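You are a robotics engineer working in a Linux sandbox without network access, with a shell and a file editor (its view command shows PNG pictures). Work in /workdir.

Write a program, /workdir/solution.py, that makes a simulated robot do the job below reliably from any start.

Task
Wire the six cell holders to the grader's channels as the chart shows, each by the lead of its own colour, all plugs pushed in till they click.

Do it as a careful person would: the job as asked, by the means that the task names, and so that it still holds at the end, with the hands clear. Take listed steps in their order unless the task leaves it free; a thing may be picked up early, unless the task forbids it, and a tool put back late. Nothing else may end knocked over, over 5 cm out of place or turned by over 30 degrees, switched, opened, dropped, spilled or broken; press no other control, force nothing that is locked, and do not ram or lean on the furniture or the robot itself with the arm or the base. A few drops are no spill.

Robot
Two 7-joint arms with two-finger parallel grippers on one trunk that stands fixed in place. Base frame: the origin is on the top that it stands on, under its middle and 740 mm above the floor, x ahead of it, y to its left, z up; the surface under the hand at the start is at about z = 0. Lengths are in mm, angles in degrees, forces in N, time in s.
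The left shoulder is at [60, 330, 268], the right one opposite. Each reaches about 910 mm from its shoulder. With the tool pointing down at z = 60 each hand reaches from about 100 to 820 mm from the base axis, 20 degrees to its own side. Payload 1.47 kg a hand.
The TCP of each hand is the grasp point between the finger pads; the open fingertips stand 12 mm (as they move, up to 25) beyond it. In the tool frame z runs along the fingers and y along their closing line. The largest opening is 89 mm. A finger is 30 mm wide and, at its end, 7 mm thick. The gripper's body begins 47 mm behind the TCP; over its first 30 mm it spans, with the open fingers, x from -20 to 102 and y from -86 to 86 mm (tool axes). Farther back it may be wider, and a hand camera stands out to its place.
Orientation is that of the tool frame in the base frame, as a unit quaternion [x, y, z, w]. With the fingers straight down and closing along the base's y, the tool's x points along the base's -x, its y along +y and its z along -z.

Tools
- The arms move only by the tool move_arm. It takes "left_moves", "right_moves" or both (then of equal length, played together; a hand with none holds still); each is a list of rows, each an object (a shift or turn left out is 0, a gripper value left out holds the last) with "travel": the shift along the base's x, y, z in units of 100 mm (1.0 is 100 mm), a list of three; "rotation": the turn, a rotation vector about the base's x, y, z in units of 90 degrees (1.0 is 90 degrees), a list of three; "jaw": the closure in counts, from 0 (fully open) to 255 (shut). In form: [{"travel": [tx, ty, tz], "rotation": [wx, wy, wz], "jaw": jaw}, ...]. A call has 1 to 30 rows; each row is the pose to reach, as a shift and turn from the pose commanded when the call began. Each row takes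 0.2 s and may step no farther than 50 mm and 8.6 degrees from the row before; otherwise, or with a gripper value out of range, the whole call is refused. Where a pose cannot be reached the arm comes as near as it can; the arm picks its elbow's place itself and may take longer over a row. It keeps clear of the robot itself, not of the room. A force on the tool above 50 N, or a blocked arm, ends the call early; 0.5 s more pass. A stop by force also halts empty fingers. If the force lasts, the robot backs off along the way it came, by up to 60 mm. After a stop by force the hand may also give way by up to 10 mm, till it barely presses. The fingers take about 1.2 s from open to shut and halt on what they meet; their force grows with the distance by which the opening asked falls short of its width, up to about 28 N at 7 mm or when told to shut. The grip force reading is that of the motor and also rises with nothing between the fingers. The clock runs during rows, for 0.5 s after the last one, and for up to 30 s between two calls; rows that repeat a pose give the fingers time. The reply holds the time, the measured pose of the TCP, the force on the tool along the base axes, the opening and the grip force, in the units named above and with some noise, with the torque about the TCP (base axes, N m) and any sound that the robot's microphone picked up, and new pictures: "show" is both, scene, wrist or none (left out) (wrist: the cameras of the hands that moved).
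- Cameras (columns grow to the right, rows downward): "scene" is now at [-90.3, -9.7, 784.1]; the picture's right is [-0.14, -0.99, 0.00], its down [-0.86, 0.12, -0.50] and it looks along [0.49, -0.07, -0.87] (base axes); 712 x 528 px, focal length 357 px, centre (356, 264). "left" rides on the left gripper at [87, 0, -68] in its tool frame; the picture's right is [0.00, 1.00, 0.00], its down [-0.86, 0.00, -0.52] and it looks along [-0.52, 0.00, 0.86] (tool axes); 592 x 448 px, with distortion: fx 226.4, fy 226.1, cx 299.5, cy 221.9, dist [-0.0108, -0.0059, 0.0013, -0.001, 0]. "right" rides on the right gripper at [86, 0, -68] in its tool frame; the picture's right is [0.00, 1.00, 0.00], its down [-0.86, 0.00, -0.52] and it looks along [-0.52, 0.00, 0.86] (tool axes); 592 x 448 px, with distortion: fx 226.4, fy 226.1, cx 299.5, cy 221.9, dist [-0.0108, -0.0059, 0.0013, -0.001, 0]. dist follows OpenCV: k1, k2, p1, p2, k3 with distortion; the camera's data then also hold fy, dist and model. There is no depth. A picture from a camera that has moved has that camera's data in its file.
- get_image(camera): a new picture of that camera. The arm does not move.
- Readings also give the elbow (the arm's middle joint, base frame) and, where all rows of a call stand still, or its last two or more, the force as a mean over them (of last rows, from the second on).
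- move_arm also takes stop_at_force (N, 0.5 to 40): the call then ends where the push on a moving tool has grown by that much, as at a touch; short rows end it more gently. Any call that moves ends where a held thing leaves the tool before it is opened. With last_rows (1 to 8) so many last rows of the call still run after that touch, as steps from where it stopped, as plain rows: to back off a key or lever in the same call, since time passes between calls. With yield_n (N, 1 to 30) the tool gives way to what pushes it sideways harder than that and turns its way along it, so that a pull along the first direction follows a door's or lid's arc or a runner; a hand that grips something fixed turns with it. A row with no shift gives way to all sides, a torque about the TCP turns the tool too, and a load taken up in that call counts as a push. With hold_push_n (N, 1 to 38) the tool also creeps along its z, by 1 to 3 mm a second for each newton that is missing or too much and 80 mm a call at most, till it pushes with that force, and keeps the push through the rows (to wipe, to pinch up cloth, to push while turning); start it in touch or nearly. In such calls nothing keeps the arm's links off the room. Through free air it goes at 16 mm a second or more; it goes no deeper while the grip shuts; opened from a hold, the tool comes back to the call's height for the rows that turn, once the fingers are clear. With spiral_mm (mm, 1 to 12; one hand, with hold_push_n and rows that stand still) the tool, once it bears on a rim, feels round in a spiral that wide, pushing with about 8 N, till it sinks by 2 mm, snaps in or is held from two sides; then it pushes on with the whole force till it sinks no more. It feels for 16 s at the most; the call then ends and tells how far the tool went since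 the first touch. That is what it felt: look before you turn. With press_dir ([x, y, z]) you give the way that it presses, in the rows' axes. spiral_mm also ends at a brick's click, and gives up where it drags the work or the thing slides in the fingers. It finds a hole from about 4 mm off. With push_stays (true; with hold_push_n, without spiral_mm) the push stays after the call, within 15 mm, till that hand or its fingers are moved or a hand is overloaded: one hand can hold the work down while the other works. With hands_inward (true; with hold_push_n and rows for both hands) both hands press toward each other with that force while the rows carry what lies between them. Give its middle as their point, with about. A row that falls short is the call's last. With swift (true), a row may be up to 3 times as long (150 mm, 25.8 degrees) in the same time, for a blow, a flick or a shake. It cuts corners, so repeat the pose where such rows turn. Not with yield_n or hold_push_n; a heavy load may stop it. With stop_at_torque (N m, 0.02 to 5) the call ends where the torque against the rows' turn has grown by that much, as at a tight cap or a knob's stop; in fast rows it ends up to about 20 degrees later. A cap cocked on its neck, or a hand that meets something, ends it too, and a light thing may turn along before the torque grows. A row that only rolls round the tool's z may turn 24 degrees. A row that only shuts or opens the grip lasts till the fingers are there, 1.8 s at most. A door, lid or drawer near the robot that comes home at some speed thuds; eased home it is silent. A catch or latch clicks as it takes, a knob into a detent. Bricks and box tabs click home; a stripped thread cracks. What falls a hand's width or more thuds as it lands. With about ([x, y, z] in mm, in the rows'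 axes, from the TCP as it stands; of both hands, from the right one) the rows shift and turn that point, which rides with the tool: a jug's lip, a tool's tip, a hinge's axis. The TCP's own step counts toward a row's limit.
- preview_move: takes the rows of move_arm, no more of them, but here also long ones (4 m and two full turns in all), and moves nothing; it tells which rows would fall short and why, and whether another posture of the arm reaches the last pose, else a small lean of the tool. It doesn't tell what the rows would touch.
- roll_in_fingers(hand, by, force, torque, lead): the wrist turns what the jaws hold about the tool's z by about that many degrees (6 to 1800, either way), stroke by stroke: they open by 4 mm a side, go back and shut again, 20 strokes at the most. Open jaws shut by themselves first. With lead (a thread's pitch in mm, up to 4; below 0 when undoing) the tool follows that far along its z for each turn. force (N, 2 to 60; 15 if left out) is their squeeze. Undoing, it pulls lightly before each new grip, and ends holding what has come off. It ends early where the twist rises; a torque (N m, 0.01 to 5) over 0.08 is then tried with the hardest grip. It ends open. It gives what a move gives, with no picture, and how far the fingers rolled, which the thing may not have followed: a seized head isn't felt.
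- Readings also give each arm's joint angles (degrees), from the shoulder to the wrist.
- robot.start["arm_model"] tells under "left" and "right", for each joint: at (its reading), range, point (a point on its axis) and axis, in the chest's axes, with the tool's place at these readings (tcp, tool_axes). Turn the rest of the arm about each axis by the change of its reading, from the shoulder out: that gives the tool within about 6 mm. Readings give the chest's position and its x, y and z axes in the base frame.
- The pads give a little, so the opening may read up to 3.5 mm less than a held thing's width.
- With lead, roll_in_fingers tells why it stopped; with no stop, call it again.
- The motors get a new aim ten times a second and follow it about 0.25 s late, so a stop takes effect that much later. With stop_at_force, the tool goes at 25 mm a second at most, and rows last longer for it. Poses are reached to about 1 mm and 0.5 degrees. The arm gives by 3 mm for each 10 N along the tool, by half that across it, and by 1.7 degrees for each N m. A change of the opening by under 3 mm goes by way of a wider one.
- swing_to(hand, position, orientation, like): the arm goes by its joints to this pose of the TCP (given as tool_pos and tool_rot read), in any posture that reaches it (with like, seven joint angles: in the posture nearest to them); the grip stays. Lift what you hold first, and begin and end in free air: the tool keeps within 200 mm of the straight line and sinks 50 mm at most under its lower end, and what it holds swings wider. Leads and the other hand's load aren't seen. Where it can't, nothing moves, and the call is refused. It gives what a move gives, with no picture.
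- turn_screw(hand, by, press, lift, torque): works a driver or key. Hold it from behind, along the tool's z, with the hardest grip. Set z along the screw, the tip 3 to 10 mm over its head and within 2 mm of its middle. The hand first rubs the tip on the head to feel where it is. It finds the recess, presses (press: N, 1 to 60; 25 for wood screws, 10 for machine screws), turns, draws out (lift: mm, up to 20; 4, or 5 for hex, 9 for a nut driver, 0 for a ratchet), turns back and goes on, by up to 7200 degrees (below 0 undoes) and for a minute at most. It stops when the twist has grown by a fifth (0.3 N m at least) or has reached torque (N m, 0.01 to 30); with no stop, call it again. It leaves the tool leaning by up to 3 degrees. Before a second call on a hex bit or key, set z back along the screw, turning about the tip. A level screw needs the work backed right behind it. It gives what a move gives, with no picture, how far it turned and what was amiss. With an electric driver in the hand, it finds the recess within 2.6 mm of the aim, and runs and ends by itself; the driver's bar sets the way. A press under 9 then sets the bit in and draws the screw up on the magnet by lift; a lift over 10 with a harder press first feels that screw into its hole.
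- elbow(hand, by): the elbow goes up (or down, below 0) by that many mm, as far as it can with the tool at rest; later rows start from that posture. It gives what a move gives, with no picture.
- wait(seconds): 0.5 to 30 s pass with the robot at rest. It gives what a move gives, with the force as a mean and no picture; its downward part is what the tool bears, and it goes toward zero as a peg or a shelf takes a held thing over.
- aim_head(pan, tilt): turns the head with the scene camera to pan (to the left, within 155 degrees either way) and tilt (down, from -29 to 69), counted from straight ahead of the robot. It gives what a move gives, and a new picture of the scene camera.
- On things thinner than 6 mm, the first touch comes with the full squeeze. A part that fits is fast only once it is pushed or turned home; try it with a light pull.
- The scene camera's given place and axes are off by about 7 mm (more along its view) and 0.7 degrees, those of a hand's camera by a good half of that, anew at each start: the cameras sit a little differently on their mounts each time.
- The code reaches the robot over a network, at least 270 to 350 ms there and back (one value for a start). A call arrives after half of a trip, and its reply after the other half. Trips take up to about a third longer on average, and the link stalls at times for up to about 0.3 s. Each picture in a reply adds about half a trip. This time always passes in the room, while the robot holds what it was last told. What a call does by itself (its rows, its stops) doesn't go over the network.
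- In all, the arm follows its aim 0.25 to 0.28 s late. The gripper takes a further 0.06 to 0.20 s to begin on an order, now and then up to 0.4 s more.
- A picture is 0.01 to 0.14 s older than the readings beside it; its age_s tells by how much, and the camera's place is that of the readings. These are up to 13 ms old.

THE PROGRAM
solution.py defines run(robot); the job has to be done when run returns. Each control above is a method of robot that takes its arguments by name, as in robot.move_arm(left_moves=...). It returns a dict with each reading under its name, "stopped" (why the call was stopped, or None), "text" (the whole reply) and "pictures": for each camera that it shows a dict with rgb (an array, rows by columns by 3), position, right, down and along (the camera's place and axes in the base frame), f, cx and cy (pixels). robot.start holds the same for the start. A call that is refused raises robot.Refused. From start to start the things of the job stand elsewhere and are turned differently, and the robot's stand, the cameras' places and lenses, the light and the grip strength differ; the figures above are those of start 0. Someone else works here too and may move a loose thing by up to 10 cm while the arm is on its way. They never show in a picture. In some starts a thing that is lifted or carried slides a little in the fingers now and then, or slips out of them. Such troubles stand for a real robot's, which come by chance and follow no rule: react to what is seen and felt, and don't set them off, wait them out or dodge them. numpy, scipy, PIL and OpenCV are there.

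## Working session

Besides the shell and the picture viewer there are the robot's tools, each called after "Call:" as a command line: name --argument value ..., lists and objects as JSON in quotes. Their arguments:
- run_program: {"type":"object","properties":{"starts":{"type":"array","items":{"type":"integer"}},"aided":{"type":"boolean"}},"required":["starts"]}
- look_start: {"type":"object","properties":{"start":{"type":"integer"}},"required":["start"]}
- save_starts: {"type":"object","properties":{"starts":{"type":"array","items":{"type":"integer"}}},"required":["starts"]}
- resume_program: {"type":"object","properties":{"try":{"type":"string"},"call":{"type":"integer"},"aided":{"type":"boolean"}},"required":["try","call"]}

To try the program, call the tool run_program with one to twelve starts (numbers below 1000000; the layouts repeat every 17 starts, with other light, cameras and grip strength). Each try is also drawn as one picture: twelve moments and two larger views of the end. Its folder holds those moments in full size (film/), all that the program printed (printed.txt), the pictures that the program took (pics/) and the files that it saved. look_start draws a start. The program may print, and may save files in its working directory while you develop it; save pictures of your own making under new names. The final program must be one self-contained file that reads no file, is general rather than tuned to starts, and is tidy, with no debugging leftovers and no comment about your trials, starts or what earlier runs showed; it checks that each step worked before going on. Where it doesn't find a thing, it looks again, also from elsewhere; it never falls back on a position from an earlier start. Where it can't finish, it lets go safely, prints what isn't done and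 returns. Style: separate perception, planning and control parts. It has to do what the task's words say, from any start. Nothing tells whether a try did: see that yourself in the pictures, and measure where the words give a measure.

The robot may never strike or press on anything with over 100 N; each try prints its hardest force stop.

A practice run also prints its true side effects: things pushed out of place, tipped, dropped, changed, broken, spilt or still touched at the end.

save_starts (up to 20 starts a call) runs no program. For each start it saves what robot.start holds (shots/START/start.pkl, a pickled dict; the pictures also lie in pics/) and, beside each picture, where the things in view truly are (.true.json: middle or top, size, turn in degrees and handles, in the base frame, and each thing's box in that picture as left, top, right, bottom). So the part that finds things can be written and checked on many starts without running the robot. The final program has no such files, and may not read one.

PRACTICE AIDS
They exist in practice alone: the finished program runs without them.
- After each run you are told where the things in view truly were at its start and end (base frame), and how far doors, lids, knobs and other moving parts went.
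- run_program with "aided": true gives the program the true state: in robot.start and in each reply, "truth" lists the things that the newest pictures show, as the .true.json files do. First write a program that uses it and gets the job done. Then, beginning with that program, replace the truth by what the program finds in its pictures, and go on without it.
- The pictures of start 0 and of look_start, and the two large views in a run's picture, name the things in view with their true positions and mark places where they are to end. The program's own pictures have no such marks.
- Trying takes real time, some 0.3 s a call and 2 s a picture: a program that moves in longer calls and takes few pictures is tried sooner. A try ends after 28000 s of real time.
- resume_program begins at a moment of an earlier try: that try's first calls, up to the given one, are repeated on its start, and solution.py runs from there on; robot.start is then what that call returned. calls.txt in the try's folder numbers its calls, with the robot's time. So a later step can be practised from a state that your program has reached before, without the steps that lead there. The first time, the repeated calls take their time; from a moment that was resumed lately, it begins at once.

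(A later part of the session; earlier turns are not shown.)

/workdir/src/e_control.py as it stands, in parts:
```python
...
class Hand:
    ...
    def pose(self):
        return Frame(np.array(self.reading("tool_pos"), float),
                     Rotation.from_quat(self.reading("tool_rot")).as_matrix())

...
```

Call:
run_program --starts '[0,1,2,4,5,6,7,8]' --aided true

```text
start 0: the program ran to its end; ended at 1037 s after 338 calls; force stops 0; side effects: none; picture: runs/015_start0/film.png
truly, at the start (base frame, mm): red lead middle [374.0, 93.0, 3.0]; red plug middle [319.0, -47.0, 7.0], turned 90.0 degrees; red plug middle [358.0, -56.0, 7.0], turned 74.0 degrees; white lead middle [295.0, -369.0, 3.0]; white plug middle [303.0, -219.0, 7.0], turned 101.0 degrees; white plug middle [342.0, -226.0, 7.0], turned 47.0 degrees; blue lead middle [249.0, 168.0, 3.0]; blue plug middle [171.0, 39.0, 7.0], turned 90.0 degrees; blue plug middle [208.0, 24.0, 7.0], turned 94.0 degrees; yellow lead middle [387.0, -288.0, 3.0]; yellow plug middle [376.0, -139.0, 7.0], turned 86.0 degrees; yellow plug middle [416.0, -141.0, 7.0], turned 41.0 degrees; green lead middle [235.0, 170.0, 4.0]; green plug middle [273.0, 28.0, 7.0], turned -65.0 degrees; green plug middle [311.0, 40.0, 7.0], turned 54.0 degrees; purple lead middle [261.0, -199.0, 3.0]
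truly, at the end (base frame, mm): red lead middle [350.0, 174.0, 19.0]; red plug middle [431.0, 10.0, 36.0], turned -53.0 degrees; red plug middle [431.0, 263.0, 36.0], turned -82.0 degrees; white lead middle [351.0, 76.0, 35.0]; white plug middle [430.0, 194.0, 37.0], turned -6.0 degrees; white plug middle [430.0, 52.0, 35.0], turned 90.0 degrees; blue lead middle [337.0, 58.0, 19.0]; blue plug middle [430.0, 125.0, 36.0], turned 46.0 degrees; blue plug middle [430.0, -76.0, 37.0], turned -7.0 degrees; yellow lead middle [299.0, -160.0, 25.0]; yellow plug middle [430.0, -235.0, 36.0], turned -90.0 degrees; yellow plug middle [429.0, -34.0, 36.0], turned -88.0 degrees; green lead middle [291.0, -200.0, 23.0]; green plug middle [431.0, -304.0, 36.0], turned 161.0 degrees; green plug middle [430.0, -120.0, 36.0], turned -166.0 degrees; purple lead middle [201.0, -177.0, 20.0]
0] on top purple [0. 0. 0. 0. 9.]
[310] task Pick purple [ 198.  -111.9    6.7] 90.0 right [-90.  -0.   0.] 11 True cost 292.46
[311] on top purple [0. 0. 0. 0. 0.]
[311] close look [ 198.  -112.9    6.7] 75.0 0.91 0.49 beside False covered False
[315] gripped 18.1 [ 0.3 -0.3 -0.3] [ 6.7 -0.6 19.3]
[315] SETBACK the fingers did not close on the plug alone
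[317] plugs [('purple', 190.0, -64.0, 66), ('purple', 187.0, -37.0, 57)]
[317] on top purple [0. 0. 0. 0. 0.]
[317] on top purple [0. 0. 0. 0. 0.]
[317] task Pick purple [189.9 -64.4   6.7] 66.0 right [-114.   -0.  -32.] 11 True cost 394.74
[319] on top purple [0. 0. 0. 0. 0.]
[319] close look [188.2 -64.8   6.7] 75.0 0.93 0.84 beside True covered False
[319] SETBACK the plug has no room
[321] plugs [('purple', 188.0, -36.0, 57), ('purple', 190.0, -64.0, 69), ('yellow', 208.0, -187.0, 180)]
[321] on top purple [0. 0. 0. 0. 0.]
[321] on top purple [0. 0. 0. 0. 0.]
[321] task Draw purple [ 237.3 -273.4    2. ] 82.5 left [82.5 -0.   0. ] 236.0 None cost 483.12
[323] cable again 0.0 0.0 -30.0
[323] SETBACK the cable is no longer there
[325] plugs [('purple', 187.0, -37.0, 57), ('purple', 190.0, -64.0, 66)]
[325] on top purple [0. 0. 0. 0. 0.]
[325] on top purple [0. 0. 0. 0. 0.]
[325] task Draw purple [ 201.7 -133.3    2. ] 146.0 left [146.  -0.   0.] 84.0 None cost 555.81
[327] cable again 0.65 0.0 0.0
[329] STOPPED stopped in row 4 (left hand): the force on the tool changed by as much as was asked; the commanded pose now lies on the row's line, as far along as the tool got
[329] SETBACK something is under the fingers
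[331] plugs [('purple', 189.0, -64.0, 69), ('purple', 187.0, -36.0, 57)]
[331] on top purple [0. 0. 0. 0. 0.]
[331] on top purple [0. 0. 0. 0. 0.]
[331] task Draw purple [ 186.4 -156.4    2. ] 109.67 left [109.7  -0.    0. ] 132.0 None cost 633.75
[332] cable again 0.31 0.0 0.0
[332] SETBACK the cable is no longer there
[334] plugs [('purple', 189.0, -64.0, 69), ('purple', 187.0, -36.0, 57)]
[334] on top purple [0. 0. 0. 0. 0.]
[334] on top purple [0. 0. 0. 0. 0.]
[334] task Pick purple [189.3 -64.5   6.7] 69.0 right [-111.   -0.  -32.] 11 True cost 645.36
[336] on top purple [0. 0. 0. 0. 0.]
[336] close look [188.2 -64.7   6.7] 75.0 0.94 0.8 beside True covered False
[336] SETBACK the plug has no room
Not done: the purple plug of channel 6, the purple plug of its holder (too many attempts were needed).
[338] END [0, 1, 2, 3, 4, 5, 6, 7, 9, 10] failed 12
real 1871 cpu 54 calls 338 clock 1036.4

start 1: the program ran to its end; ended at 1049 s after 349 calls; force stops 0; side effects: none; picture: runs/015_start1/film.png
truly, at the start (base frame, mm): red lead middle [355.0, 51.0, 3.0]; red plug middle [332.0, -97.0, 7.0], turned 103.0 degrees; red plug middle [372.0, -97.0, 7.0], turned -133.0 degrees; white lead middle [281.0, -336.0, 3.0]; white plug middle [287.0, -185.0, 7.0], turned 0.0 degrees; white plug middle [324.0, -195.0, 7.0], turned -21.0 degrees; blue lead middle [260.0, 49.0, 3.0]; blue plug middle [180.0, -77.0, 7.0], turned -179.0 degrees; blue plug middle [215.0, -96.0, 7.0], turned 51.0 degrees; yellow lead middle [349.0, -365.0, 3.0]; yellow plug middle [364.0, -216.0, 7.0], turned 76.0 degrees; yellow plug middle [402.0, -225.0, 7.0], turned 31.0 degrees; green lead middle [269.0, 141.0, 4.0]; green plug middle [300.0, 4.0, 7.0], turned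 -71.0 degrees; green plug middle [345.0, 5.0, 7.0], turned -58.0 degrees; purple lead middle [240.0, -419.0, 3.0]
truly, at the end (base frame, mm): red lead middle [386.0, 112.0, 22.0]; red plug middle [430.0, -40.0, 36.0], turned -128.0 degrees; red plug middle [430.0, 213.0, 37.0], turned 27.0 degrees; white lead middle [354.0, -30.0, 27.0]; white plug middle [430.0, 142.0, 36.0], turned -89.0 degrees; white plug middle [430.0, 1.0, 36.0], turned -91.0 degrees; blue lead middle [296.0, -28.0, 12.0]; blue plug middle [430.0, -126.0, 36.0], turned 124.0 degrees; blue plug middle [430.0, 75.0, 36.0], turned 80.0 degrees; yellow lead middle [316.0, -151.0, 15.0]; yellow plug middle [431.0, -83.0, 36.0], turned -70.0 degrees; yellow plug middle [430.0, -284.0, 36.0], turned 64.0 degrees; green lead middle [348.0, -194.0, 25.0]; green plug middle [430.0, -169.0, 36.0], turned 100.0 degrees; green plug middle [430.0, -353.0, 36.0], turned -124.0 degrees; purple lead middle [389.0, -329.0, 32.0]
ow 16 (right hand): the arm was blocked (arm near the robot's body); the commanded pose is now the measured one
[307] plugs [('purple', 229.0, -408.0, 165), ('purple', 305.0, -106.0, 111)]
[307] on top purple [0. 0. 0. 0. 0.]
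[307] on top purple [0.  0.  6.7 0.  9. ]
[307] task Pick purple [ 229.3 -407.6    6.8] 165.0 right [-195.   -0.    0.] 8 True cost 345.39
[313] SETBACK the right arm cannot get there
[315] plugs [('purple', 229.0, -408.0, 165), ('purple', 305.0, -106.0, 111)]
[315] on top purple [0. 0. 0. 0. 0.]
[315] on top purple [ 0.  0.  6.  0. 13.]
[315] task Draw purple [ 388.4 -269.7    2.1] 135.5 right [-224.5   -0.     0. ] 188.0 None cost 375.19
[317] cable again 0.97 15.0 -6.0
[317] SETBACK there is no room to draw the lead out
[320] plugs [('purple', 229.0, -408.0, 165), ('purple', 305.0, -107.0, 111)]
[320] on top purple [0. 0. 0. 0. 0.]
[320] on top purple [ 0.  0.  6.  0. 17.]
[320] task Pick purple [ 305.1 -106.5    6.8] 111.0 right [-69.  -0.   0.] 11 True cost 449.53
[321] on top purple [ 0.  0.  0.  0. 17.]
[321] close look [ 306.8 -108.4    6.8] 114.0 0.97 0.96 beside True covered True
[325] gripped 13.4 [-0.  -0.1  1.4] [ 6.6  0.2 23.8]
[327] STOPPED stopped in row 3 (right hand): the force on the tool changed by as much as was asked; the commanded pose now lies on the row's line, as far along as the tool got
[328] pull [0.36, 2.25, -0.72]
[330] STOPPED stopped in row 2 (right hand): the force on the tool changed by as much as was asked; the commanded pose now lies on the row's line, as far along as the tool got
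[331] SETBACK the lead is caught
[333] plugs [('purple', 229.0, -408.0, 159), ('purple', 302.0, -106.0, 96)]
[333] on top purple [0. 0. 0. 0. 0.]
[333] on top purple [ 0.   0.  11.3  6.  20. ]
[333] task Draw purple [ 316.7 -423.2    2.1] -176.17 right [-176.2   -0.     0. ] 92.0 None cost 460.3
[335] cable again 0.94 1.0 6.0
[338] STOPPED stopped in row 4 (right hand): the force on the tool changed by as much as was asked; the commanded pose now lies on the row's line, as far along as the tool got
[339] cable gripped 3.0 [-0.9 -1.3  0.5] [-0.6, 0.5, -0.1] goal [ 398.3 -462.3   24.9] [ 316.7 -476.5    6.8]
[341] drawing [ 316.4 -423.3  166.3] 3.0 
[343] drawing [ 333.9 -474.1  166.7] 3.0 
[345] drawing [ 399.8 -461.7   39.3] 3.0 
Not done: the purple plug of channel 6, the purple plug of its holder (too many attempts were needed).
[349] END [0, 1, 2, 3, 4, 5, 6, 7, 9, 10] failed 11
real 1896 cpu 48 calls 349 clock 1049.1

start 2: the program ran to its end; ended at 1093 s after 369 calls; force stops 0; side effects: none; picture: runs/015_start2/film.png
truly, at the start (base frame, mm): red lead middle [396.0, 172.0, 3.0]; red plug middle [373.0, 31.0, 7.0], turned -72.0 degrees; red plug middle [411.0, 21.0, 7.0], turned 96.0 degrees; white lead middle [382.0, -203.0, 3.0]; white plug middle [301.0, -83.0, 7.0], turned 123.0 degrees; white plug middle [333.0, -60.0, 7.0], turned 127.0 degrees; blue lead middle [310.0, 130.0, 3.0]; blue plug middle [213.0, 15.0, 7.0], turned 63.0 degrees; blue plug middle [247.0, -6.0, 7.0], turned -7.0 degrees; yellow lead middle [409.0, -296.0, 4.0]; yellow plug middle [363.0, -161.0, 7.0], turned 111.0 degrees; yellow plug middle [400.0, -145.0, 7.0], turned 128.0 degrees; green lead middle [289.0, 231.0, 3.0]; green plug middle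 [279.0, 83.0, 7.0], turned -78.0 degrees; green plug middle [324.0, 85.0, 7.0], turned -57.0 degrees; purple lead middle [301.0, -290.0, 3.0]
truly, at the end (base frame, mm): red lead middle [359.0, 161.0, 22.0]; red plug middle [431.0, 10.0, 36.0], turned -113.0 degrees; red plug middle [430.0, 263.0, 37.0], turned 77.0 degrees; white lead middle [343.0, 88.0, 15.0]; white plug middle [431.0, 194.0, 37.0], turned -156.0 degrees; white plug middle [430.0, 53.0, 37.0], turned -154.0 degrees; blue lead middle [337.0, -23.0, 24.0]; blue plug middle [430.0, 125.0, 37.0], turned 91.0 degrees; blue plug middle [430.0, -76.0, 37.0], turned 90.0 degrees; yellow lead middle [315.0, -120.0, 19.0]; yellow plug middle [430.0, -235.0, 36.0], turned -22.0 degrees; yellow plug middle [431.0, -34.0, 36.0], turned -113.0 degrees; green lead middle [301.0, -161.0, 38.0]; green plug middle [366.0, -282.0, 10.0], turned 87.0 degrees; green plug middle [430.0, -119.0, 36.0], turned 76.0 degrees; purple lead middle [316.0, -276.0, 23.0]
. 0. 0. 0. 0.]
[311] task Draw blue [285.8  23.3   1.3] 118.65 left [118.6  -0.    0. ] 116.0 None cost 291.34
[313] cable again 0.97 1.0 18.0
[317] STOPPED stopped in row 4 (left hand): the force on the tool changed by as much as was asked; the commanded pose now lies on the row's line, as far along as the tool got
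[318] cable gripped 3.6 [ 0.4 -0.5  1. ] [0.2, 0.2, 0.5] goal [236.5 -29.4  24.1] [160.6  42.3   6. ]
[320] drawing [288.2  21.7 192.6] 3.6 
[321] STOPPED stopped in row 4 (left hand): the force on the tool changed by as much as was asked; the commanded pose now lies on the row's line, as far along as the tool got
[322] pull [0.75, -0.81, -1.58]
[324] drawing [177.2  26.1 190.4] 3.6 
[326] drawing [236.3 -28.2  41. ] 3.6 
[327] STOPPED stopped in row 3 (left hand): the force on the tool changed by as much as was asked; the commanded pose now lies on the row's line, as far along as the tool got
[330] plugs [('blue', 172.0, 70.0, 177), ('green', 365.0, -282.0, -90), ('blue', 137.0, 53.0, 114)]
[330] on top green [0. 0. 0. 0. 0.]
[330] on top blue [0. 0. 0. 0. 0.]
[330] on top blue [0. 0. 0. 0. 0.]
[330] task Pick blue [172.1  69.8   6. ] 177.0 left [177.  -0.   0.] 6 True cost 122.49
[332] on top blue [0. 0. 0. 0. 0.]
[332] close look [172.3  68.7   6. ] 180.0 0.98 0.49 beside False covered False
[336] gripped 13.2 [ 0.3  0.1 -0.3] [-6.8  0.2 19.2]
[340] edges [50. 70. 36. 53. 18.]
[340] held 13.2 (np.float64(-0.75), np.float64(1.0)) [-6.8  0.  19.2]
[345] pushed [ 0.4 -1.4  0.2] ['thud', 'snap'] 13.2
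[348] plugs [('blue', 156.0, 64.0, 150), ('green', 365.0, -282.0, -90)]
[348] on top green [0. 0. 0. 0. 0.]
[348] on top blue [0. 0. 0. 0. 0.]
[348] task Pick blue [156.2  64.    6. ] 150.0 left [150.  -0.   0.] 2 True cost 138.37
[350] on top blue [0. 0. 0. 0. 0.]
[350] close look [156.9  62.7   6. ] 150.0 0.96 0.44 beside False covered False
[354] gripped 13.4 [0.8 0.3 0.2] [-7.3  0.4 20. ]
[357] edges [12. 55. 45. 55. 33.]
[357] held 13.3 (np.float64(-0.5), np.float64(3.0)) [-7.3  0.  20. ]
[362] pushed [ 1.2 -0.6 -0.9] ['thud', 'snap'] 13.3
[365] plugs [('green', 365.0, -282.0, -96)]
[365] on top green [0. 0. 0. 0. 0.]
[365] task Draw green [ 288.1 -228.7    1.3] 5.0 right [ 5. -0.  0.] 164.0 None cost 147.8
[367] cable again 0.0 0.0 -30.0
[367] SETBACK the cable is no longer there
Not done: the green plug of its holder (too many attempts were needed).
[369] END [0, 1, 2, 3, 4, 5, 6, 7, 8, 9, 11] failed 8
real 1979 cpu 65 calls 369 clock 1092.6

start 4: the program ran to its end; ended at 1018 s after 339 calls; force stops 0; side effects: none; picture: runs/015_start4/film.png
truly, at the start (base frame, mm): red lead middle [323.0, -13.0, 3.0]; red plug middle [260.0, -149.0, 7.0], turned 66.0 degrees; red plug middle [299.0, -155.0, 7.0], turned 89.0 degrees; white lead middle [267.0, -410.0, 8.0]; white plug middle [244.0, -255.0, 7.0], turned -6.0 degrees; white plug middle [288.0, -270.0, 7.0], turned -79.0 degrees; blue lead middle [174.0, 17.0, 3.0]; blue plug middle [121.0, -123.0, 7.0], turned 72.0 degrees; blue plug middle [159.0, -133.0, 7.0], turned 162.0 degrees; yellow lead middle [311.0, -402.0, 12.0]; yellow plug middle [328.0, -257.0, 7.0], turned 173.0 degrees; yellow plug middle [367.0, -263.0, 7.0], turned 167.0 degrees; green lead middle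 [181.0, 63.0, 5.0]; green plug middle [259.0, -60.0, 7.0], turned -51.0 degrees; green plug middle [293.0, -39.0, 7.0], turned 130.0 degrees; purple lead middle [251.0, -331.0, 5.0]
truly, at the end (base frame, mm): red lead middle [320.0, 64.0, 18.0]; red plug middle [381.0, -91.0, 36.0], turned 7.0 degrees; red plug middle [381.0, 163.0, 37.0], turned 49.0 degrees; white lead middle [246.0, -401.0, 6.0]; white plug middle [264.0, -252.0, 7.0], turned -120.0 degrees; white plug middle [280.0, -262.0, 7.0], turned -109.0 degrees; blue lead middle [242.0, -82.0, 16.0]; blue plug middle [380.0, -177.0, 37.0], turned -12.0 degrees; blue plug middle [380.0, 25.0, 36.0], turned 45.0 degrees; yellow lead middle [294.0, -294.0, 22.0]; yellow plug middle [340.0, -253.0, 7.0], turned 130.0 degrees; yellow plug middle [380.0, -135.0, 36.0], turned 81.0 degrees; green lead middle [273.0, -344.0, 23.0]; green plug middle [380.0, -220.0, 35.0], turned 172.0 degrees; green plug middle [380.0, -404.0, 36.0], turned -78.0 degrees; purple lead middle [282.0, -359.0, 26.0]
, 262.0, -253.0, 102)]
[306] on top white [6.3 6.3 0.  0.  4. ]
[306] task Draw yellow [ 312.3 -353.9    2.6] -120.04 right [-120.   -0.    0.] 276.0 None cost 296.69
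[307] cable again 0.99 16.0 30.0
[311] cable gripped 2.7 [-0.4 -2.  -0.4] [-0.8, 1.0, 0.2] goal [219.5  21.8  25.4] [ 219.3 -226.6    7.3]
[312] STOPPED stopped in row 5 (right hand): the force on the tool changed by as much as was asked; the commanded pose now lies on the row's line, as far along as the tool got
[313] pull [0.28, 1.67, -1.42]
[313] SETBACK the lead is caught
[317] plugs [('white', 264.0, -251.0, 93), ('white', 281.0, -261.0, 72)]
[317] on top white [4.3 4.3 0.  0.  5. ]
[317] on top white [5.3 5.3 0.  0.  0. ]
[317] task Draw white [ 266.8 -311.2    2.6] 74.83 right [-285.2   -0.     0. ] 60.0 None cost 407.26
[319] cable again 0.58 2.5 0.0
[319] SETBACK the cable is no longer there
[322] plugs [('white', 264.0, -251.0, 93), ('white', 281.0, -261.0, 72), ('yellow', 310.0, -276.0, -147)]
[322] on top yellow [0.3 0.  8.3 0.  3. ]
[322] on top white [3.7 3.7 0.  0.  6. ]
[322] on top white [5.3 5.3 0.  0.  0. ]
[322] task Draw white [ 262.6 -326.9    2.6] 77.0 right [-283.   -0.    0.] 68.0 None cost 401.88
[324] cable again 0.24 1.5 0.0
[324] SETBACK the cable is no longer there
[327] plugs [('white', 264.0, -251.0, 96), ('white', 281.0, -261.0, 72), ('yellow', 341.0, -253.0, 42)]
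[327] on top yellow [1.7 1.7 0.  0.  0. ]
[327] on top white [4.7 4.7 0.  0.  5. ]
[327] on top white [4.7 4.7 0.  0.  0. ]
[327] task Draw yellow [ 317.3 -303.7    2.6] 87.49 right [-272.5   -0.     0. ] 60.0 None cost 387.52
[329] cable again 1.0 11.5 6.0
[333] STOPPED stopped in row 4 (right hand): the force on the tool changed by as much as was asked; the commanded pose now lies on the row's line, as far along as the tool got
[333] SETBACK something is under the fingers
[336] plugs [('white', 264.0, -251.0, 93), ('white', 281.0, -261.0, 72), ('yellow', 341.0, -252.0, 42)]
[336] on top yellow [2.3 2.3 0.  0.  0. ]
[336] on top white [4.3 4.3 0.  0.  5. ]
[336] on top white [5.3 5.3 0.  0.  0. ]
[336] task Draw yellow [ 262.  -357.     2.6] -108.9 right [-108.9   -0.     0. ] 196.0 None cost 472.03
[337] cable again 1.0 7.5 -6.0
[337] SETBACK there is no room to draw the lead out
Not done: the white plug of its holder, the white plug of channel 1, the yellow plug of its holder (too many attempts were needed).
[339] END [0, 2, 4, 5, 6, 7, 8, 10, 11] failed 12
real 1708 cpu 82 calls 339 clock 1017.5

start 5: the program ran to its end; ended at 976 s after 319 calls; force stops 0; side effects: none; picture: runs/015_start5/film.png
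truly, at the start (base frame, mm): red lead middle [373.0, 94.0, 6.0]; red plug middle [375.0, -42.0, 7.0], turned -140.0 degrees; red plug middle [414.0, -48.0, 7.0], turned 58.0 degrees; white lead middle [250.0, -196.0, 4.0]; white plug middle [224.0, -50.0, 7.0], turned 74.0 degrees; white plug middle [264.0, -49.0, 7.0], turned 101.0 degrees; blue lead middle [284.0, 166.0, 3.0]; blue plug middle [195.0, 45.0, 7.0], turned -14.0 degrees; blue plug middle [230.0, 26.0, 7.0], turned -62.0 degrees; yellow lead middle [343.0, -340.0, 3.0]; yellow plug middle [351.0, -190.0, 7.0], turned 78.0 degrees; yellow plug middle [391.0, -198.0, 7.0], turned 34.0 degrees; green lead middle [348.0, 215.0, 3.0]; green plug middle [304.0, 73.0, 7.0], turned -132.0 degrees; green plug middle [343.0, 66.0, 7.0], turned 60.0 degrees; purple lead middle [203.0, -339.0, 3.0]
truly, at the end (base frame, mm): red lead middle [339.0, 140.0, 21.0]; red plug middle [431.0, 9.0, 36.0], turned 151.0 degrees; red plug middle [431.0, 263.0, 36.0], turned 90.0 degrees; white lead middle [309.0, 131.0, 19.0]; white plug middle [431.0, 52.0, 36.0], turned 79.0 degrees; white plug middle [431.0, 194.0, 37.0], turned 173.0 degrees; blue lead middle [327.0, 176.0, 10.0]; blue plug middle [429.0, 126.0, 36.0], turned 10.0 degrees; blue plug middle [300.0, 18.0, 7.0], turned -54.0 degrees; yellow lead middle [293.0, -119.0, 14.0]; yellow plug middle [431.0, -34.0, 36.0], turned 149.0 degrees; yellow plug middle [430.0, -235.0, 36.0], turned 102.0 degrees; green lead middle [356.0, -19.0, 27.0]; green plug middle [430.0, -119.0, 36.0], turned 26.0 degrees; green plug middle [350.0, -127.0, 15.0], turned -125.0 degrees; purple lead middle [305.0, -269.0, 17.0]
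l changed by as much as was asked; the commanded pose now lies on the row's line, as far along as the tool got
[276] pull [1.45, -0.95, -1.24]
[276] SETBACK the lead is caught
[281] plugs [('blue', 300.0, 4.0, -111), ('green', 333.0, -154.0, -120)]
[281] on top green [0. 0. 0. 0. 0.]
[281] on top blue [2. 2. 0. 0. 8.]
[281] task Draw green [340.8 -70.7   2.5] -65.17 right [-65.2  -0.    0. ] 108.0 None cost 239.9
[283] cable again 0.99 4.0 0.0
[286] cable gripped 2.5 [ 1.  -0.4 -0.1] [1.0, -0.8, 0.2] goal [204.5  81.5  25.3] [245.3  -6.7   7.2]
[287] STOPPED stopped in row 3 (right hand): the force on the tool changed by as much as was asked; the commanded pose now lies on the row's line, as far along as the tool got
[288] pull [2.62, -1.36, -1.67]
[288] SETBACK the lead is caught
[292] plugs [('green', 359.0, -135.0, -138), ('blue', 296.0, 5.0, -117)]
[292] on top green [0. 0. 0. 0. 0.]
[292] on top blue [8.7 8.7 0.  0.  4. ]
[292] task Pick green [ 358.5 -134.5    7.2] -138.0 right [-138.   -0.    0.] 10 False cost 51.68
[294] SETBACK the plug is no longer there
[296] plugs [('green', 358.0, -135.0, -138), ('blue', 295.0, 5.0, -117)]
[296] on top green [0. 0. 0. 0. 0.]
[296] on top blue [8. 8. 0. 0. 4.]
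[296] task Pick green [ 358.1 -134.9    7.2] -138.0 right [-138.   -0.    0.] 10 False cost 302.15
[298] SETBACK the plug is no longer there
[300] plugs [('green', 358.0, -135.0, -132), ('blue', 295.0, 5.0, -117)]
[300] on top green [0. 0. 0. 0. 0.]
[300] on top blue [8.3 8.3 0.  0.  3. ]
[300] task Draw blue [298.9 225.7   2.5] -111.67 left [248.3  -0.    0. ] 252.0 None cost 357.75
[303] cable again 0.99 1.5 0.0
[308] cable gripped 3.1 [-0.1 -0.4 -0.2] [-0.3, -0.2, 0.0] goal [413.2 420.   25.3] [329.5 209.3   7.2]
[309] STOPPED stopped in row 7 (left hand): the force on the tool changed by as much as was asked; the commanded pose now lies on the row's line, as far along as the tool got
[310] pull [1.27, -1.14, -1.36]
[310] SETBACK the lead is caught
[315] plugs [('blue', 301.0, 19.0, -111), ('green', 352.0, -130.0, -114)]
[315] on top green [0. 0. 0. 0. 0.]
[315] on top blue [3.3 3.3 0.  0.  9. ]
[315] task Draw green [394.3 -78.5   2.5] -148.0 right [-148.   -0.    0.] 68.0 None cost 323.58
[317] cable again 0.0 0.0 -30.0
[317] SETBACK the cable is no longer there
Not done: the blue plug of channel 4, the green plug of its holder (too many attempts were needed).
[319] END [0, 1, 2, 3, 4, 5, 7, 8, 9, 11] failed 13
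real 1640 cpu 61 calls 319 clock 975.4

start 6: the program ran to its end; ended at 1204 s after 394 calls; force stops 0; side effects: none; picture: runs/015_start6/film.png
truly, at the start (base frame, mm): red lead middle [370.0, 75.0, 4.0]; red plug middle [310.0, -61.0, 7.0], turned 31.0 degrees; red plug middle [349.0, -56.0, 7.0], turned 87.0 degrees; white lead middle [294.0, -299.0, 4.0]; white plug middle [280.0, -150.0, 7.0], turned 55.0 degrees; white plug middle [320.0, -151.0, 7.0], turned -117.0 degrees; blue lead middle [276.0, 152.0, 4.0]; blue plug middle [199.0, 23.0, 7.0], turned -79.0 degrees; blue plug middle [235.0, 9.0, 7.0], turned 72.0 degrees; yellow lead middle [381.0, -281.0, 3.0]; yellow plug middle [362.0, -132.0, 7.0], turned 89.0 degrees; yellow plug middle [402.0, -133.0, 7.0], turned 44.0 degrees; green lead middle [255.0, 169.0, 4.0]; green plug middle [307.0, 30.0, 7.0], turned -60.0 degrees; green plug middle [343.0, 47.0, 7.0], turned 173.0 degrees; purple lead middle [259.0, -281.0, 4.0]
truly, at the end (base frame, mm): red lead middle [308.0, 165.0, 19.0]; red plug middle [430.0, 9.0, 35.0], turned 162.0 degrees; red plug middle [431.0, 263.0, 36.0], turned 10.0 degrees; white lead middle [377.0, 6.0, 34.0]; white plug middle [269.0, -151.0, 7.0], turned 47.0 degrees; white plug middle [430.0, 194.0, 37.0], turned -175.0 degrees; blue lead middle [332.0, 37.0, 22.0]; blue plug middle [431.0, -76.0, 36.0], turned 151.0 degrees; blue plug middle [430.0, 124.0, 36.0], turned 100.0 degrees; yellow lead middle [300.0, -132.0, 14.0]; yellow plug middle [431.0, -34.0, 36.0], turned 61.0 degrees; yellow plug middle [430.0, -235.0, 36.0], turned 71.0 degrees; green lead middle [358.0, 50.0, 27.0]; green plug middle [430.0, -118.0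, 36.0], turned -84.0 degrees; green plug middle [320.0, 48.0, 11.0], turned -169.0 degrees; purple lead middle [326.0, -283.0, 26.0]
.7 6.7 0.  0.  2. ]
[340] on top white [0. 0. 0. 0. 0.]
[340] on top white [5. 5. 0. 0. 0.]
[340] task Pick white [ 271.4 -155.3    6.4] 90.0 left [90. -0.  0.] 3 True cost 282.52
[342] on top white [6. 6. 0. 0. 0.]
[342] close look [ 270.7 -155.1    6.4] 90.0 0.93 0.23 beside True covered True
[345] STOPPED stopped in row 4 (left hand): the force on the tool changed by as much as was asked; the commanded pose now lies on the row's line, as far along as the tool got
[345] SETBACK something is under the fingers
[347] plugs [('white', 266.0, -320.0, 177), ('white', 270.0, -155.0, 90), ('green', 317.0, 51.0, -159)]
[347] on top green [6.3 6.3 0.  0.  2. ]
[347] on top white [0. 0. 0. 1. 0.]
[347] on top white [5.7 5.7 0.  0.  0. ]
[347] task Pick white [ 266.2 -319.5    6.4] 177.0 right [-183.   -0.    0.] 3 True cost 304.89
[349] on top white [0. 0. 0. 0. 0.]
[349] close look [ 262.1 -318.1    6.4] -168.0 0.58 0.57 beside True covered False
[351] STOPPED stopped in row 4 (right hand): the force on the tool changed by as much as was asked; the commanded pose now lies on the row's line, as far along as the tool got
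[352] gripped 12.7 [-0.8 -0.4  0.7] [-5.5 -0.3 23.1]
[356] edges [ 34.  48.  92. 109.  23.]
[356] held 13.2 (np.float64(-0.75), np.float64(12.0)) [-5.5 -0.  23.1]
[361] pushed [ 2.7 -0.1 -4.2] [] 13.2
[365] edges [30. 44. 96. 97. 13.]
[365] held 13.2 (np.float64(1.0), np.float64(12.0)) [-5.5  0.  23.8]
[370] pushed [ 4.9  1.2 -2. ] [] 13.2
[371] lay aside [239.8  -7.4  29.2]
[378] plugs [('white', 241.0, -9.0, 0), ('white', 275.0, -150.0, 117), ('green', 320.0, 49.0, -162)]
[378] on top green [6.3 6.3 0.  0.  2. ]
[378] on top white [0. 0. 0. 0. 0.]
[378] on top white [5.3 5.3 0.  0.  1. ]
[378] task Pick white [240.8  -9.4   6.4] 0.0 left [ 0. -0.  0.] 1 True cost 54.5
[380] on top white [0. 0. 0. 0. 0.]
[380] close look [240.9  -9.    6.4] -3.0 0.86 0.62 beside False covered False
[385] gripped 13.3 [-0.3  0.8 -0.1] [-6.9 -0.7 19.4]
[388] edges [ 25.  51.  71. 126.  44.]
[388] held 12.8 (np.float64(-1.0), np.float64(1.0)) [-6.9 -0.  19.4]
[391] pushed [ 1.1  0.1 -1. ] ['snap'] 12.8
Not done: the blue plug of its holder, the white plug of channel 1, the yellow plug of channel 3, the blue plug of channel 4, the purple plug of channel 6, the yellow plug of its holder, the green plug of its holder, the purple plug of its holder (too many attempts were needed).
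[394] END [0, 1, 2, 4, 5, 6, 7, 8, 9, 11] failed 10
real 2265 cpu 62 calls 394 clock 1203.3

start 7: the program ran to its end; ended at 15 s after 6 calls; force stops 0; side effects: none; picture: runs/015_start7/film.png
truly, at the start (base frame, mm): red lead middle [279.0, 9.0, 3.0]; red plug middle [246.0, -134.0, 7.0], turned 79.0 degrees; red plug middle [286.0, -139.0, 7.0], turned 52.0 degrees; white lead middle [309.0, -394.0, 4.0]; white plug middle [239.0, -261.0, 7.0], turned 21.0 degrees; white plug middle [274.0, -250.0, 7.0], turned 2.0 degrees; blue lead middle [127.0, 30.0, 3.0]; blue plug middle [162.0, -116.0, 7.0], turned 113.0 degrees; blue plug middle [200.0, -102.0, 7.0], turned 79.0 degrees; yellow lead middle [329.0, -357.0, 4.0]; yellow plug middle [317.0, -214.0, 7.0], turned -72.0 degrees; yellow plug middle [358.0, -205.0, 7.0], turned 111.0 degrees; green lead middle [299.0, 109.0, 3.0]; green plug middle [299.0, -41.0, 7.0], turned 117.0 degrees; green plug middle [338.0, -36.0, 7.0], turned 68.0 degrees; purple lead middle [192.0, -354.0, 3.0]
truly, at the end (base frame, mm): red lead middle [279.0, 9.0, 3.0]; red plug middle [246.0, -134.0, 7.0], turned 79.0 degrees; red plug middle [286.0, -139.0, 7.0], turned 52.0 degrees; white lead middle [309.0, -394.0, 4.0]; white plug middle [239.0, -261.0, 7.0], turned 21.0 degrees; white plug middle [274.0, -250.0, 7.0], turned 2.0 degrees; blue lead middle [127.0, 30.0, 3.0]; blue plug middle [162.0, -116.0, 7.0], turned 113.0 degrees; blue plug middle [200.0, -102.0, 7.0], turned 79.0 degrees; yellow lead middle [329.0, -357.0, 4.0]; yellow plug middle [317.0, -214.0, 7.0], turned -72.0 degrees; yellow plug middle [358.0, -205.0, 7.0], turned 111.0 degrees; green lead middle [299.0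, 109.0, 3.0]; green plug middle [299.0, -41.0, 7.0], turned 117.0 degrees; green plug middle [338.0, -36.0, 7.0], turned 68.0 degrees; purple lead middle [192.0, -354.0, 3.0]
[3] scene None None
[4] scene None None
[5] scene None None
[6] scene None None
Not done: all of the wiring (the holders or the chart could not be made out).
[6] END [] failed 0
real 19 cpu 3 calls 6 clock 14.7

start 8: the program ran to its end; ended at 889 s after 334 calls; force stops 0; side effects: none; picture: runs/015_start8/film.png
truly, at the start (base frame, mm): red lead middle [401.0, 100.0, 3.0]; red plug middle [352.0, -37.0, 7.0], turned 68.0 degrees; red plug middle [389.0, -50.0, 7.0], turned 68.0 degrees; white lead middle [302.0, -301.0, 3.0]; white plug middle [284.0, -152.0, 7.0], turned 164.0 degrees; white plug middle [324.0, -154.0, 7.0], turned -71.0 degrees; blue lead middle [299.0, 105.0, 3.0]; blue plug middle [254.0, -38.0, 7.0], turned 73.0 degrees; blue plug middle [293.0, -44.0, 7.0], turned 88.0 degrees; yellow lead middle [348.0, -267.0, 4.0]; yellow plug middle [355.0, -120.0, 7.0], turned 146.0 degrees; yellow plug middle [394.0, -123.0, 7.0], turned 151.0 degrees; green lead middle [357.0, 276.0, 3.0]; green plug middle [301.0, 145.0, 7.0], turned -96.0 degrees; green plug middle [350.0, 118.0, 7.0], turned -52.0 degrees; purple lead middle [263.0, -346.0, 4.0]
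truly, at the end (base frame, mm): red lead middle [337.0, 138.0, 38.0]; red plug middle [430.0, 263.0, 37.0], turned 16.0 degrees; red plug middle [430.0, 10.0, 37.0], turned 168.0 degrees; white lead middle [304.0, 75.0, 16.0]; white plug middle [430.0, 194.0, 36.0], turned -19.0 degrees; white plug middle [430.0, 52.0, 36.0], turned -174.0 degrees; blue lead middle [323.0, -11.0, 21.0]; blue plug middle [431.0, -76.0, 36.0], turned 80.0 degrees; blue plug middle [430.0, 124.0, 36.0], turned 77.0 degrees; yellow lead middle [294.0, -137.0, 12.0]; yellow plug middle [430.0, -34.0, 36.0], turned -77.0 degrees; yellow plug middle [430.0, -235.0, 36.0], turned 100.0 degrees; green lead middle [343.0, -131.0, 26.0]; green plug middle [430.0, -303.0, 36.0], turned -7.0 degrees; green plug middle [430.0, -119.0, 36.0], turned 73.0 degrees; purple lead middle [249.0, -230.0, 12.0]
; the commanded pose now lies on the row's line, as far along as the tool got
[233] plugs [('red', 332.0, 87.0, -24), ('purple', 224.0, -188.0, 102), ('purple', 238.0, -197.0, 105)]
[233] on top red [0. 0. 0. 0. 0.]
[233] on top purple [0.  0.  3.7 7.  0. ]
[233] on top purple [0.  0.  7.3 7.  0. ]
[233] task Pick red [331.5  86.8   7. ] -24.0 left [-24.  -0.   0.] 4 True cost -35.99
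[234] on top red [0. 0. 0. 0. 0.]
[234] close look [331.8  88.    7. ] -18.0 0.98 0.51 beside False covered False
[239] gripped 13.0 [-0.4  0.1 -0.8] [-6.9  0.2 18.5]
[242] edges [75. 84. 58. 83. 62.]
[242] held 13.1 (np.float64(-1.25), np.float64(0.0)) [-6.9  0.  18.5]
[247] pushed [ 0.6 -1.2 -0. ] ['snap'] 13.1
[250] plugs [('purple', 224.0, -189.0, 102)]
[250] on top purple [0.  0.  3.3 6.  0. ]
[250] task Draw purple [ 239.3 -281.4    2.3] 103.33 left [103.3  -0.    0. ] 92.0 None cost 360.95
[251] cable again 0.91 1.0 0.0
[256] cable gripped 3.6 [-1.1 -0.3  0. ] [-0.2, 0.3, 0.0] goal [ 204.3 -302.4   25.1] [ 185.2 -221.9    7. ]
[258] drawing [ 236.2 -282.8  166.9] 3.6 
[260] drawing [ 190.8 -239.9  167. ] 3.6 
[262] drawing [ 204.9 -300.4   40. ] 3.6 
[263] STOPPED stopped in row 2 (left hand): the force on the tool changed by as much as was asked; the commanded pose now lies on the row's line, as far along as the tool got
[269] SETBACK the left arm cannot get there
[274] SETBACK the left arm cannot get there
[280] SETBACK the left arm cannot get there
[285] SETBACK the left arm cannot get there
[290] SETBACK the left arm cannot get there
[295] SETBACK the left arm cannot get there
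[300] SETBACK the left arm cannot get there
[305] SETBACK the left arm cannot get there
[310] SETBACK the left arm cannot get there
[315] SETBACK the left arm cannot get there
[320] plugs [('purple', 188.0, -208.0, 102), ('purple', 239.0, -198.0, 96)]
[320] on top purple [0. 0. 0. 0. 0.]
[320] on top purple [0. 0. 4. 6. 0.]
[320] task Pick purple [ 188.1 -208.1    7. ] 102.0 left [102.  -0.   0.] 8 True cost 140.91
[321] on top purple [0. 0. 0. 0. 0.]
[321] close look [ 186.7 -206.2    7. ] 105.0 0.83 0.55 beside False covered False
[324] gripped 13.3 [-0.7  0.5 -0.4] [-5.9 -0.5 18.9]
[327] edges [59. 67. 40. 46. 61.]
[327] held 13.2 (np.float64(-0.75), np.float64(7.0)) [-5.9 -0.  18.9]
[331] pushed [ 3.1 -0.9 -0.5] ['snap'] 13.2
Not done: the purple plug of its holder (too many attempts were needed).
[334] END [0, 1, 2, 3, 4, 5, 6, 7, 8, 9, 10] failed 0
real 1615 cpu 38 calls 334 clock 888.9
```

```bash
cd /workdir && cat > tmp/brief.sh <<'E'
#!/bin/sh
grep -v -e '\] on top' -e '\] edges' -e '\] plugs' -e '\] drawing' $1/printed.txt | sed -e 's/stopped in row \([0-9]*\) ([a-z]* hand): the force on the tool changed.*/force r\1/' -e 's/np.float64//g' -e 's/  */ /g' -e 's/; the commanded pose.*//' | cut -c1-${W:-150}
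E
chmod +x tmp/brief.sh; tmp/brief.sh runs/015_start0 | grep -v -e 'held' -e 'gripped 1[23]'
```

```text
[3] scene (array([443., -44., 36.]), 0.0, ['red', 'white', 'blue', 'yellow', 'green', 'purple']) ['white', 'red', 'yellow', 'blue', 'green', 'purple']
[17] calibrated [445.4 -55. 36.2] 0.05 {'left': array([-2.3, -0.6, 4.4, -0.5, -0.1, 0. ]), 'right': array([-0.8, -3.1, -9.5, -0.2, -0.1, 0.4])} {'left
[19] task Pick yellow [ 416.7 -141.9 6.7] 84.0 right [-96. -0. 22.] 9 True cost 86.96
[20] close look [ 416.8 -141.2 6.7] 87.0 0.97 0.61 beside False covered False
[23] STOPPED force r4
[24] gripped 14.3 [-0.9 0.2 0.8] [ 5.5 2. 23.1]
[27] sits badly
[27] lay aside [ 204. -151.2 33.8]
[30] STOPPED force r3
[34] task Pick red [358.2 -55.8 6.7] -105.0 left [75. -0. 0.] 0 True cost 92.26
[36] close look [358.3 -56.4 6.7] -105.0 0.95 0.71 beside False covered False
[48] pushed [ 0.6 -0.8 0.8] ['snap'] 13.0
[52] task Pick red [301.9 -32.9 6.7] -111.0 right [-111. -0. 0.] 4 True cost -6.48
[54] close look [301.8 -31.3 6.7] -114.0 0.99 0.51 beside False covered False
[66] pushed [-0.9 0.2 1.7] ['snap'] 13.5
[69] task Pick yellow [ 363.6 -135.7 6.7] 84.0 right [-96. -0. 0.] 9 True cost 126.92
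[70] close look [ 364.5 -134.8 6.7] 84.0 0.96 0.66 beside False covered False
[83] pushed [0.7 0.3 0.7] ['snap'] 12.6
[87] task Pick yellow [ 196.6 -139.1 6.7] 93.0 left [93. -0. 0.] 5 True cost 98.89
[89] close look [ 195.5 -138.9 6.7] 93.0 0.99 0.67 beside False covered False
[99] pushed [-0.5 -0.6 0.5] ['snap'] 13.0
[102] task Pick green [311. 39.4 6.7] -75.0 right [-75. -0. 0.] 7 True cost 134.31
[104] close look [311.8 40.8 6.7] -75.0 0.99 0.56 beside False covered False
[116] pushed [-1.3 0.2 0.6] ['snap'] 13.0
[119] task Pick green [267.2 18.2 6.7] -30.0 right [-210. -0. 0.] 10 True cost 141.82
[121] close look [266.6 19.8 6.7] -27.0 0.97 0.93 beside False covered False
[133] pushed [ 1.3 0.3 -4.1] ['snap'] 12.6
[137] task Draw white [ 324.5 -318.9 2. ] 79.67 right [-280.3 -0. 0. ] 92.0 None cost 244.93
[139] cable again 0.74 0.5 0.0
[143] STOPPED force r4
[144] cable gripped 3.2 [ 0.2 -0.2 0.6] [-0.8, -0.4, 1.2] goal [ 302.8 -400.6 24.8] [ 317.6 -319.2 6.7]
[151] STOPPED force r2
[155] task Pick white [ 352.7 -314.6 6.7] 135.0 right [-45. -0. 0.] 3 True cost -52.09
[156] close look [ 352.6 -313.6 6.7] 135.0 0.94 0.77 beside False covered False
[168] pushed [-0.1 0.3 -0.5] ['snap'] 12.5
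[172] task Pick white [ 276.9 -195.9 6.7] -30.0 left [-30. -0. 0.] 1 True cost 33.68
[174] close look [ 278.6 -196. 6.7] -27.0 0.98 0.63 beside True covered False
[185] pushed [ 2.9 -0.2 -0.5] ['snap'] 13.2
[188] task Pick blue [170.7 38.1 6.7] -105.0 right [-105. -0. 0.] 2 True cost 274.68
[190] close look [170.5 39.6 6.7] -105.0 0.99 0.65 beside False covered False
[203] pushed [-0.4 0.6 0.4] ['snap'] 13.2
[206] task Draw blue [311. 14.9 2. ] -117.5 left [242.5 -0. 0. ] 116.0 None cost 191.0
[209] cable again 0.99 4.0 6.0
[214] cable gripped 3.0 [0.3 1. 0.1] [2.2, 2.3, 1.5] goal [271.7 89.9 24.8] [233.4 -7.2 6.7]
[215] STOPPED force r4
[216] pull [3.19, 0.53, -1.43]
[216] SETBACK the lead is caught
[221] task Draw blue [318.9 42.5 2. ] -105.5 left [254.5 -0. 0. ] 140.0 None cost 239.13
[223] cable again 0.98 1.5 -6.0
[225] STOPPED force r4
[225] SETBACK something is under the fingers
[228] task Draw purple [ 301.1 -139.9 2. ] 83.16 right [-276.8 -0. 0. ] 92.0 None cost 296.1
[231] cable again 0.85 0.0 0.0
[235] cable gripped 3.6 [ 1.4 1. -0. ] [0.3, 0.0, 2.1] goal [ 355.6 -197.3 24.8] [ 365.5 -115.1 6.7]
[242] STOPPED force r2
[246] task Pick purple [341.9 -83.2 6.7] 75.0 right [-105. -0. 0.] 11 True cost 163.53
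[247] close look [336.3 -90.9 6.7] 69.0 0.96 0.92 beside True covered True
[247] SETBACK a cable lies on the plug
[249] task Draw purple [ 330.2 -141.3 2. ] 79.17 right [-280.8 -0. 0. ] 60.0 None cost 187.81
[251] cable again 0.97 12.0 6.0
[254] STOPPED force r4
[254] SETBACK something is under the fingers
[257] task Pick blue [276.9 -92.4 6.7] -105.0 right [-105. -0. 0.] 6 True cost 263.57
[258] close look [275.7 -93.6 6.7] -105.0 0.91 0.38 beside True covered True
[268] pushed [ 1.9 0.3 -0.5] ['snap'] 13.0
[271] task Pick purple [231.4 -93.4 6.7] 150.0 right [-30. -0. 0.] 11 True cost 274.01
[272] close look [231.5 -93. 6.7] 150.0 0.96 0.41 beside True covered True
[278] STOPPED force r15
[279] pull [0.46, 1.3, -0.39]
[280] STOPPED force r2
[281] pull [0.81, 3.36, -0.45]
[283] STOPPED force r2
[284] SETBACK the lead is caught
[286] task Draw purple [ 286.2 -162.8 2. ] 72.33 left [72.3 -0. 0. ] 92.0 None cost 277.74
[288] cable again 0.95 3.5 6.0
[292] cable gripped 2.7 [-1.9 -1. -0.1] [0.1, -0.1, 0.9] goal [ 168.7 -136.4 24.8] [185.4 -55.3 6.7]
[302] task Pick purple [189.5 -48.8 6.7] 54.0 right [-126. -0. 0.] 11 True cost 110.92
[304] close look [188.5 -49.9 6.7] 54.0 0.93 0.7 beside False covered False
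[308] gripped 18.0 [ 0. -1.2 0.5] [ 6.5 -0.2 20.3]
[308] SETBACK the fingers did not close on the plug alone
[310] HEARD thud
[310] task Pick purple [ 198. -111.9 6.7] 90.0 right [-90. -0. 0.] 11 True cost 292.46
[311] close look [ 198. -112.9 6.7] 75.0 0.91 0.49 beside False covered False
[315] gripped 18.1 [ 0.3 -0.3 -0.3] [ 6.7 -0.6 19.3]
[315] SETBACK the fingers did not close on the plug alone
[317] task Pick purple [189.9 -64.4 6.7] 66.0 right [-114. -0. -32.] 11 True cost 394.74
[319] close look [188.2 -64.8 6.7] 75.0 0.93 0.84 beside True covered False
[319] SETBACK the plug has no room
[321] task Draw purple [ 237.3 -273.4 2. ] 82.5 left [82.5 -0. 0. ] 236.0 None cost 483.12
[323] cable again 0.0 0.0 -30.0
[323] SETBACK the cable is no longer there
[325] task Draw purple [ 201.7 -133.3 2. ] 146.0 left [146. -0. 0.] 84.0 None cost 555.81
[327] cable again 0.65 0.0 0.0
[329] STOPPED force r4
[329] SETBACK something is under the fingers
[331] task Draw purple [ 186.4 -156.4 2. ] 109.67 left [109.7 -0. 0. ] 132.0 None cost 633.75
[332] cable again 0.31 0.0 0.0
[332] SETBACK the cable is no longer there
[334] task Pick purple [189.3 -64.5 6.7] 69.0 right [-111. -0. -32.] 11 True cost 645.36
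[336] close look [188.2 -64.7 6.7] 75.0 0.94 0.8 beside True covered False
[336] SETBACK the plug has no room
Not done: the purple plug of channel 6, the purple plug of its holder (too many attempts were needed).
[338] END [0, 1, 2, 3, 4, 5, 6, 7, 9, 10] failed 12
real 1871 cpu 54 calls 338 clock 1036.4
```

View /workdir/runs/015_start7/pics/003_scene.png

```text
The path /workdir/runs/015_start7/pics/003_scene.png does not exist. Please provide a valid path.
```

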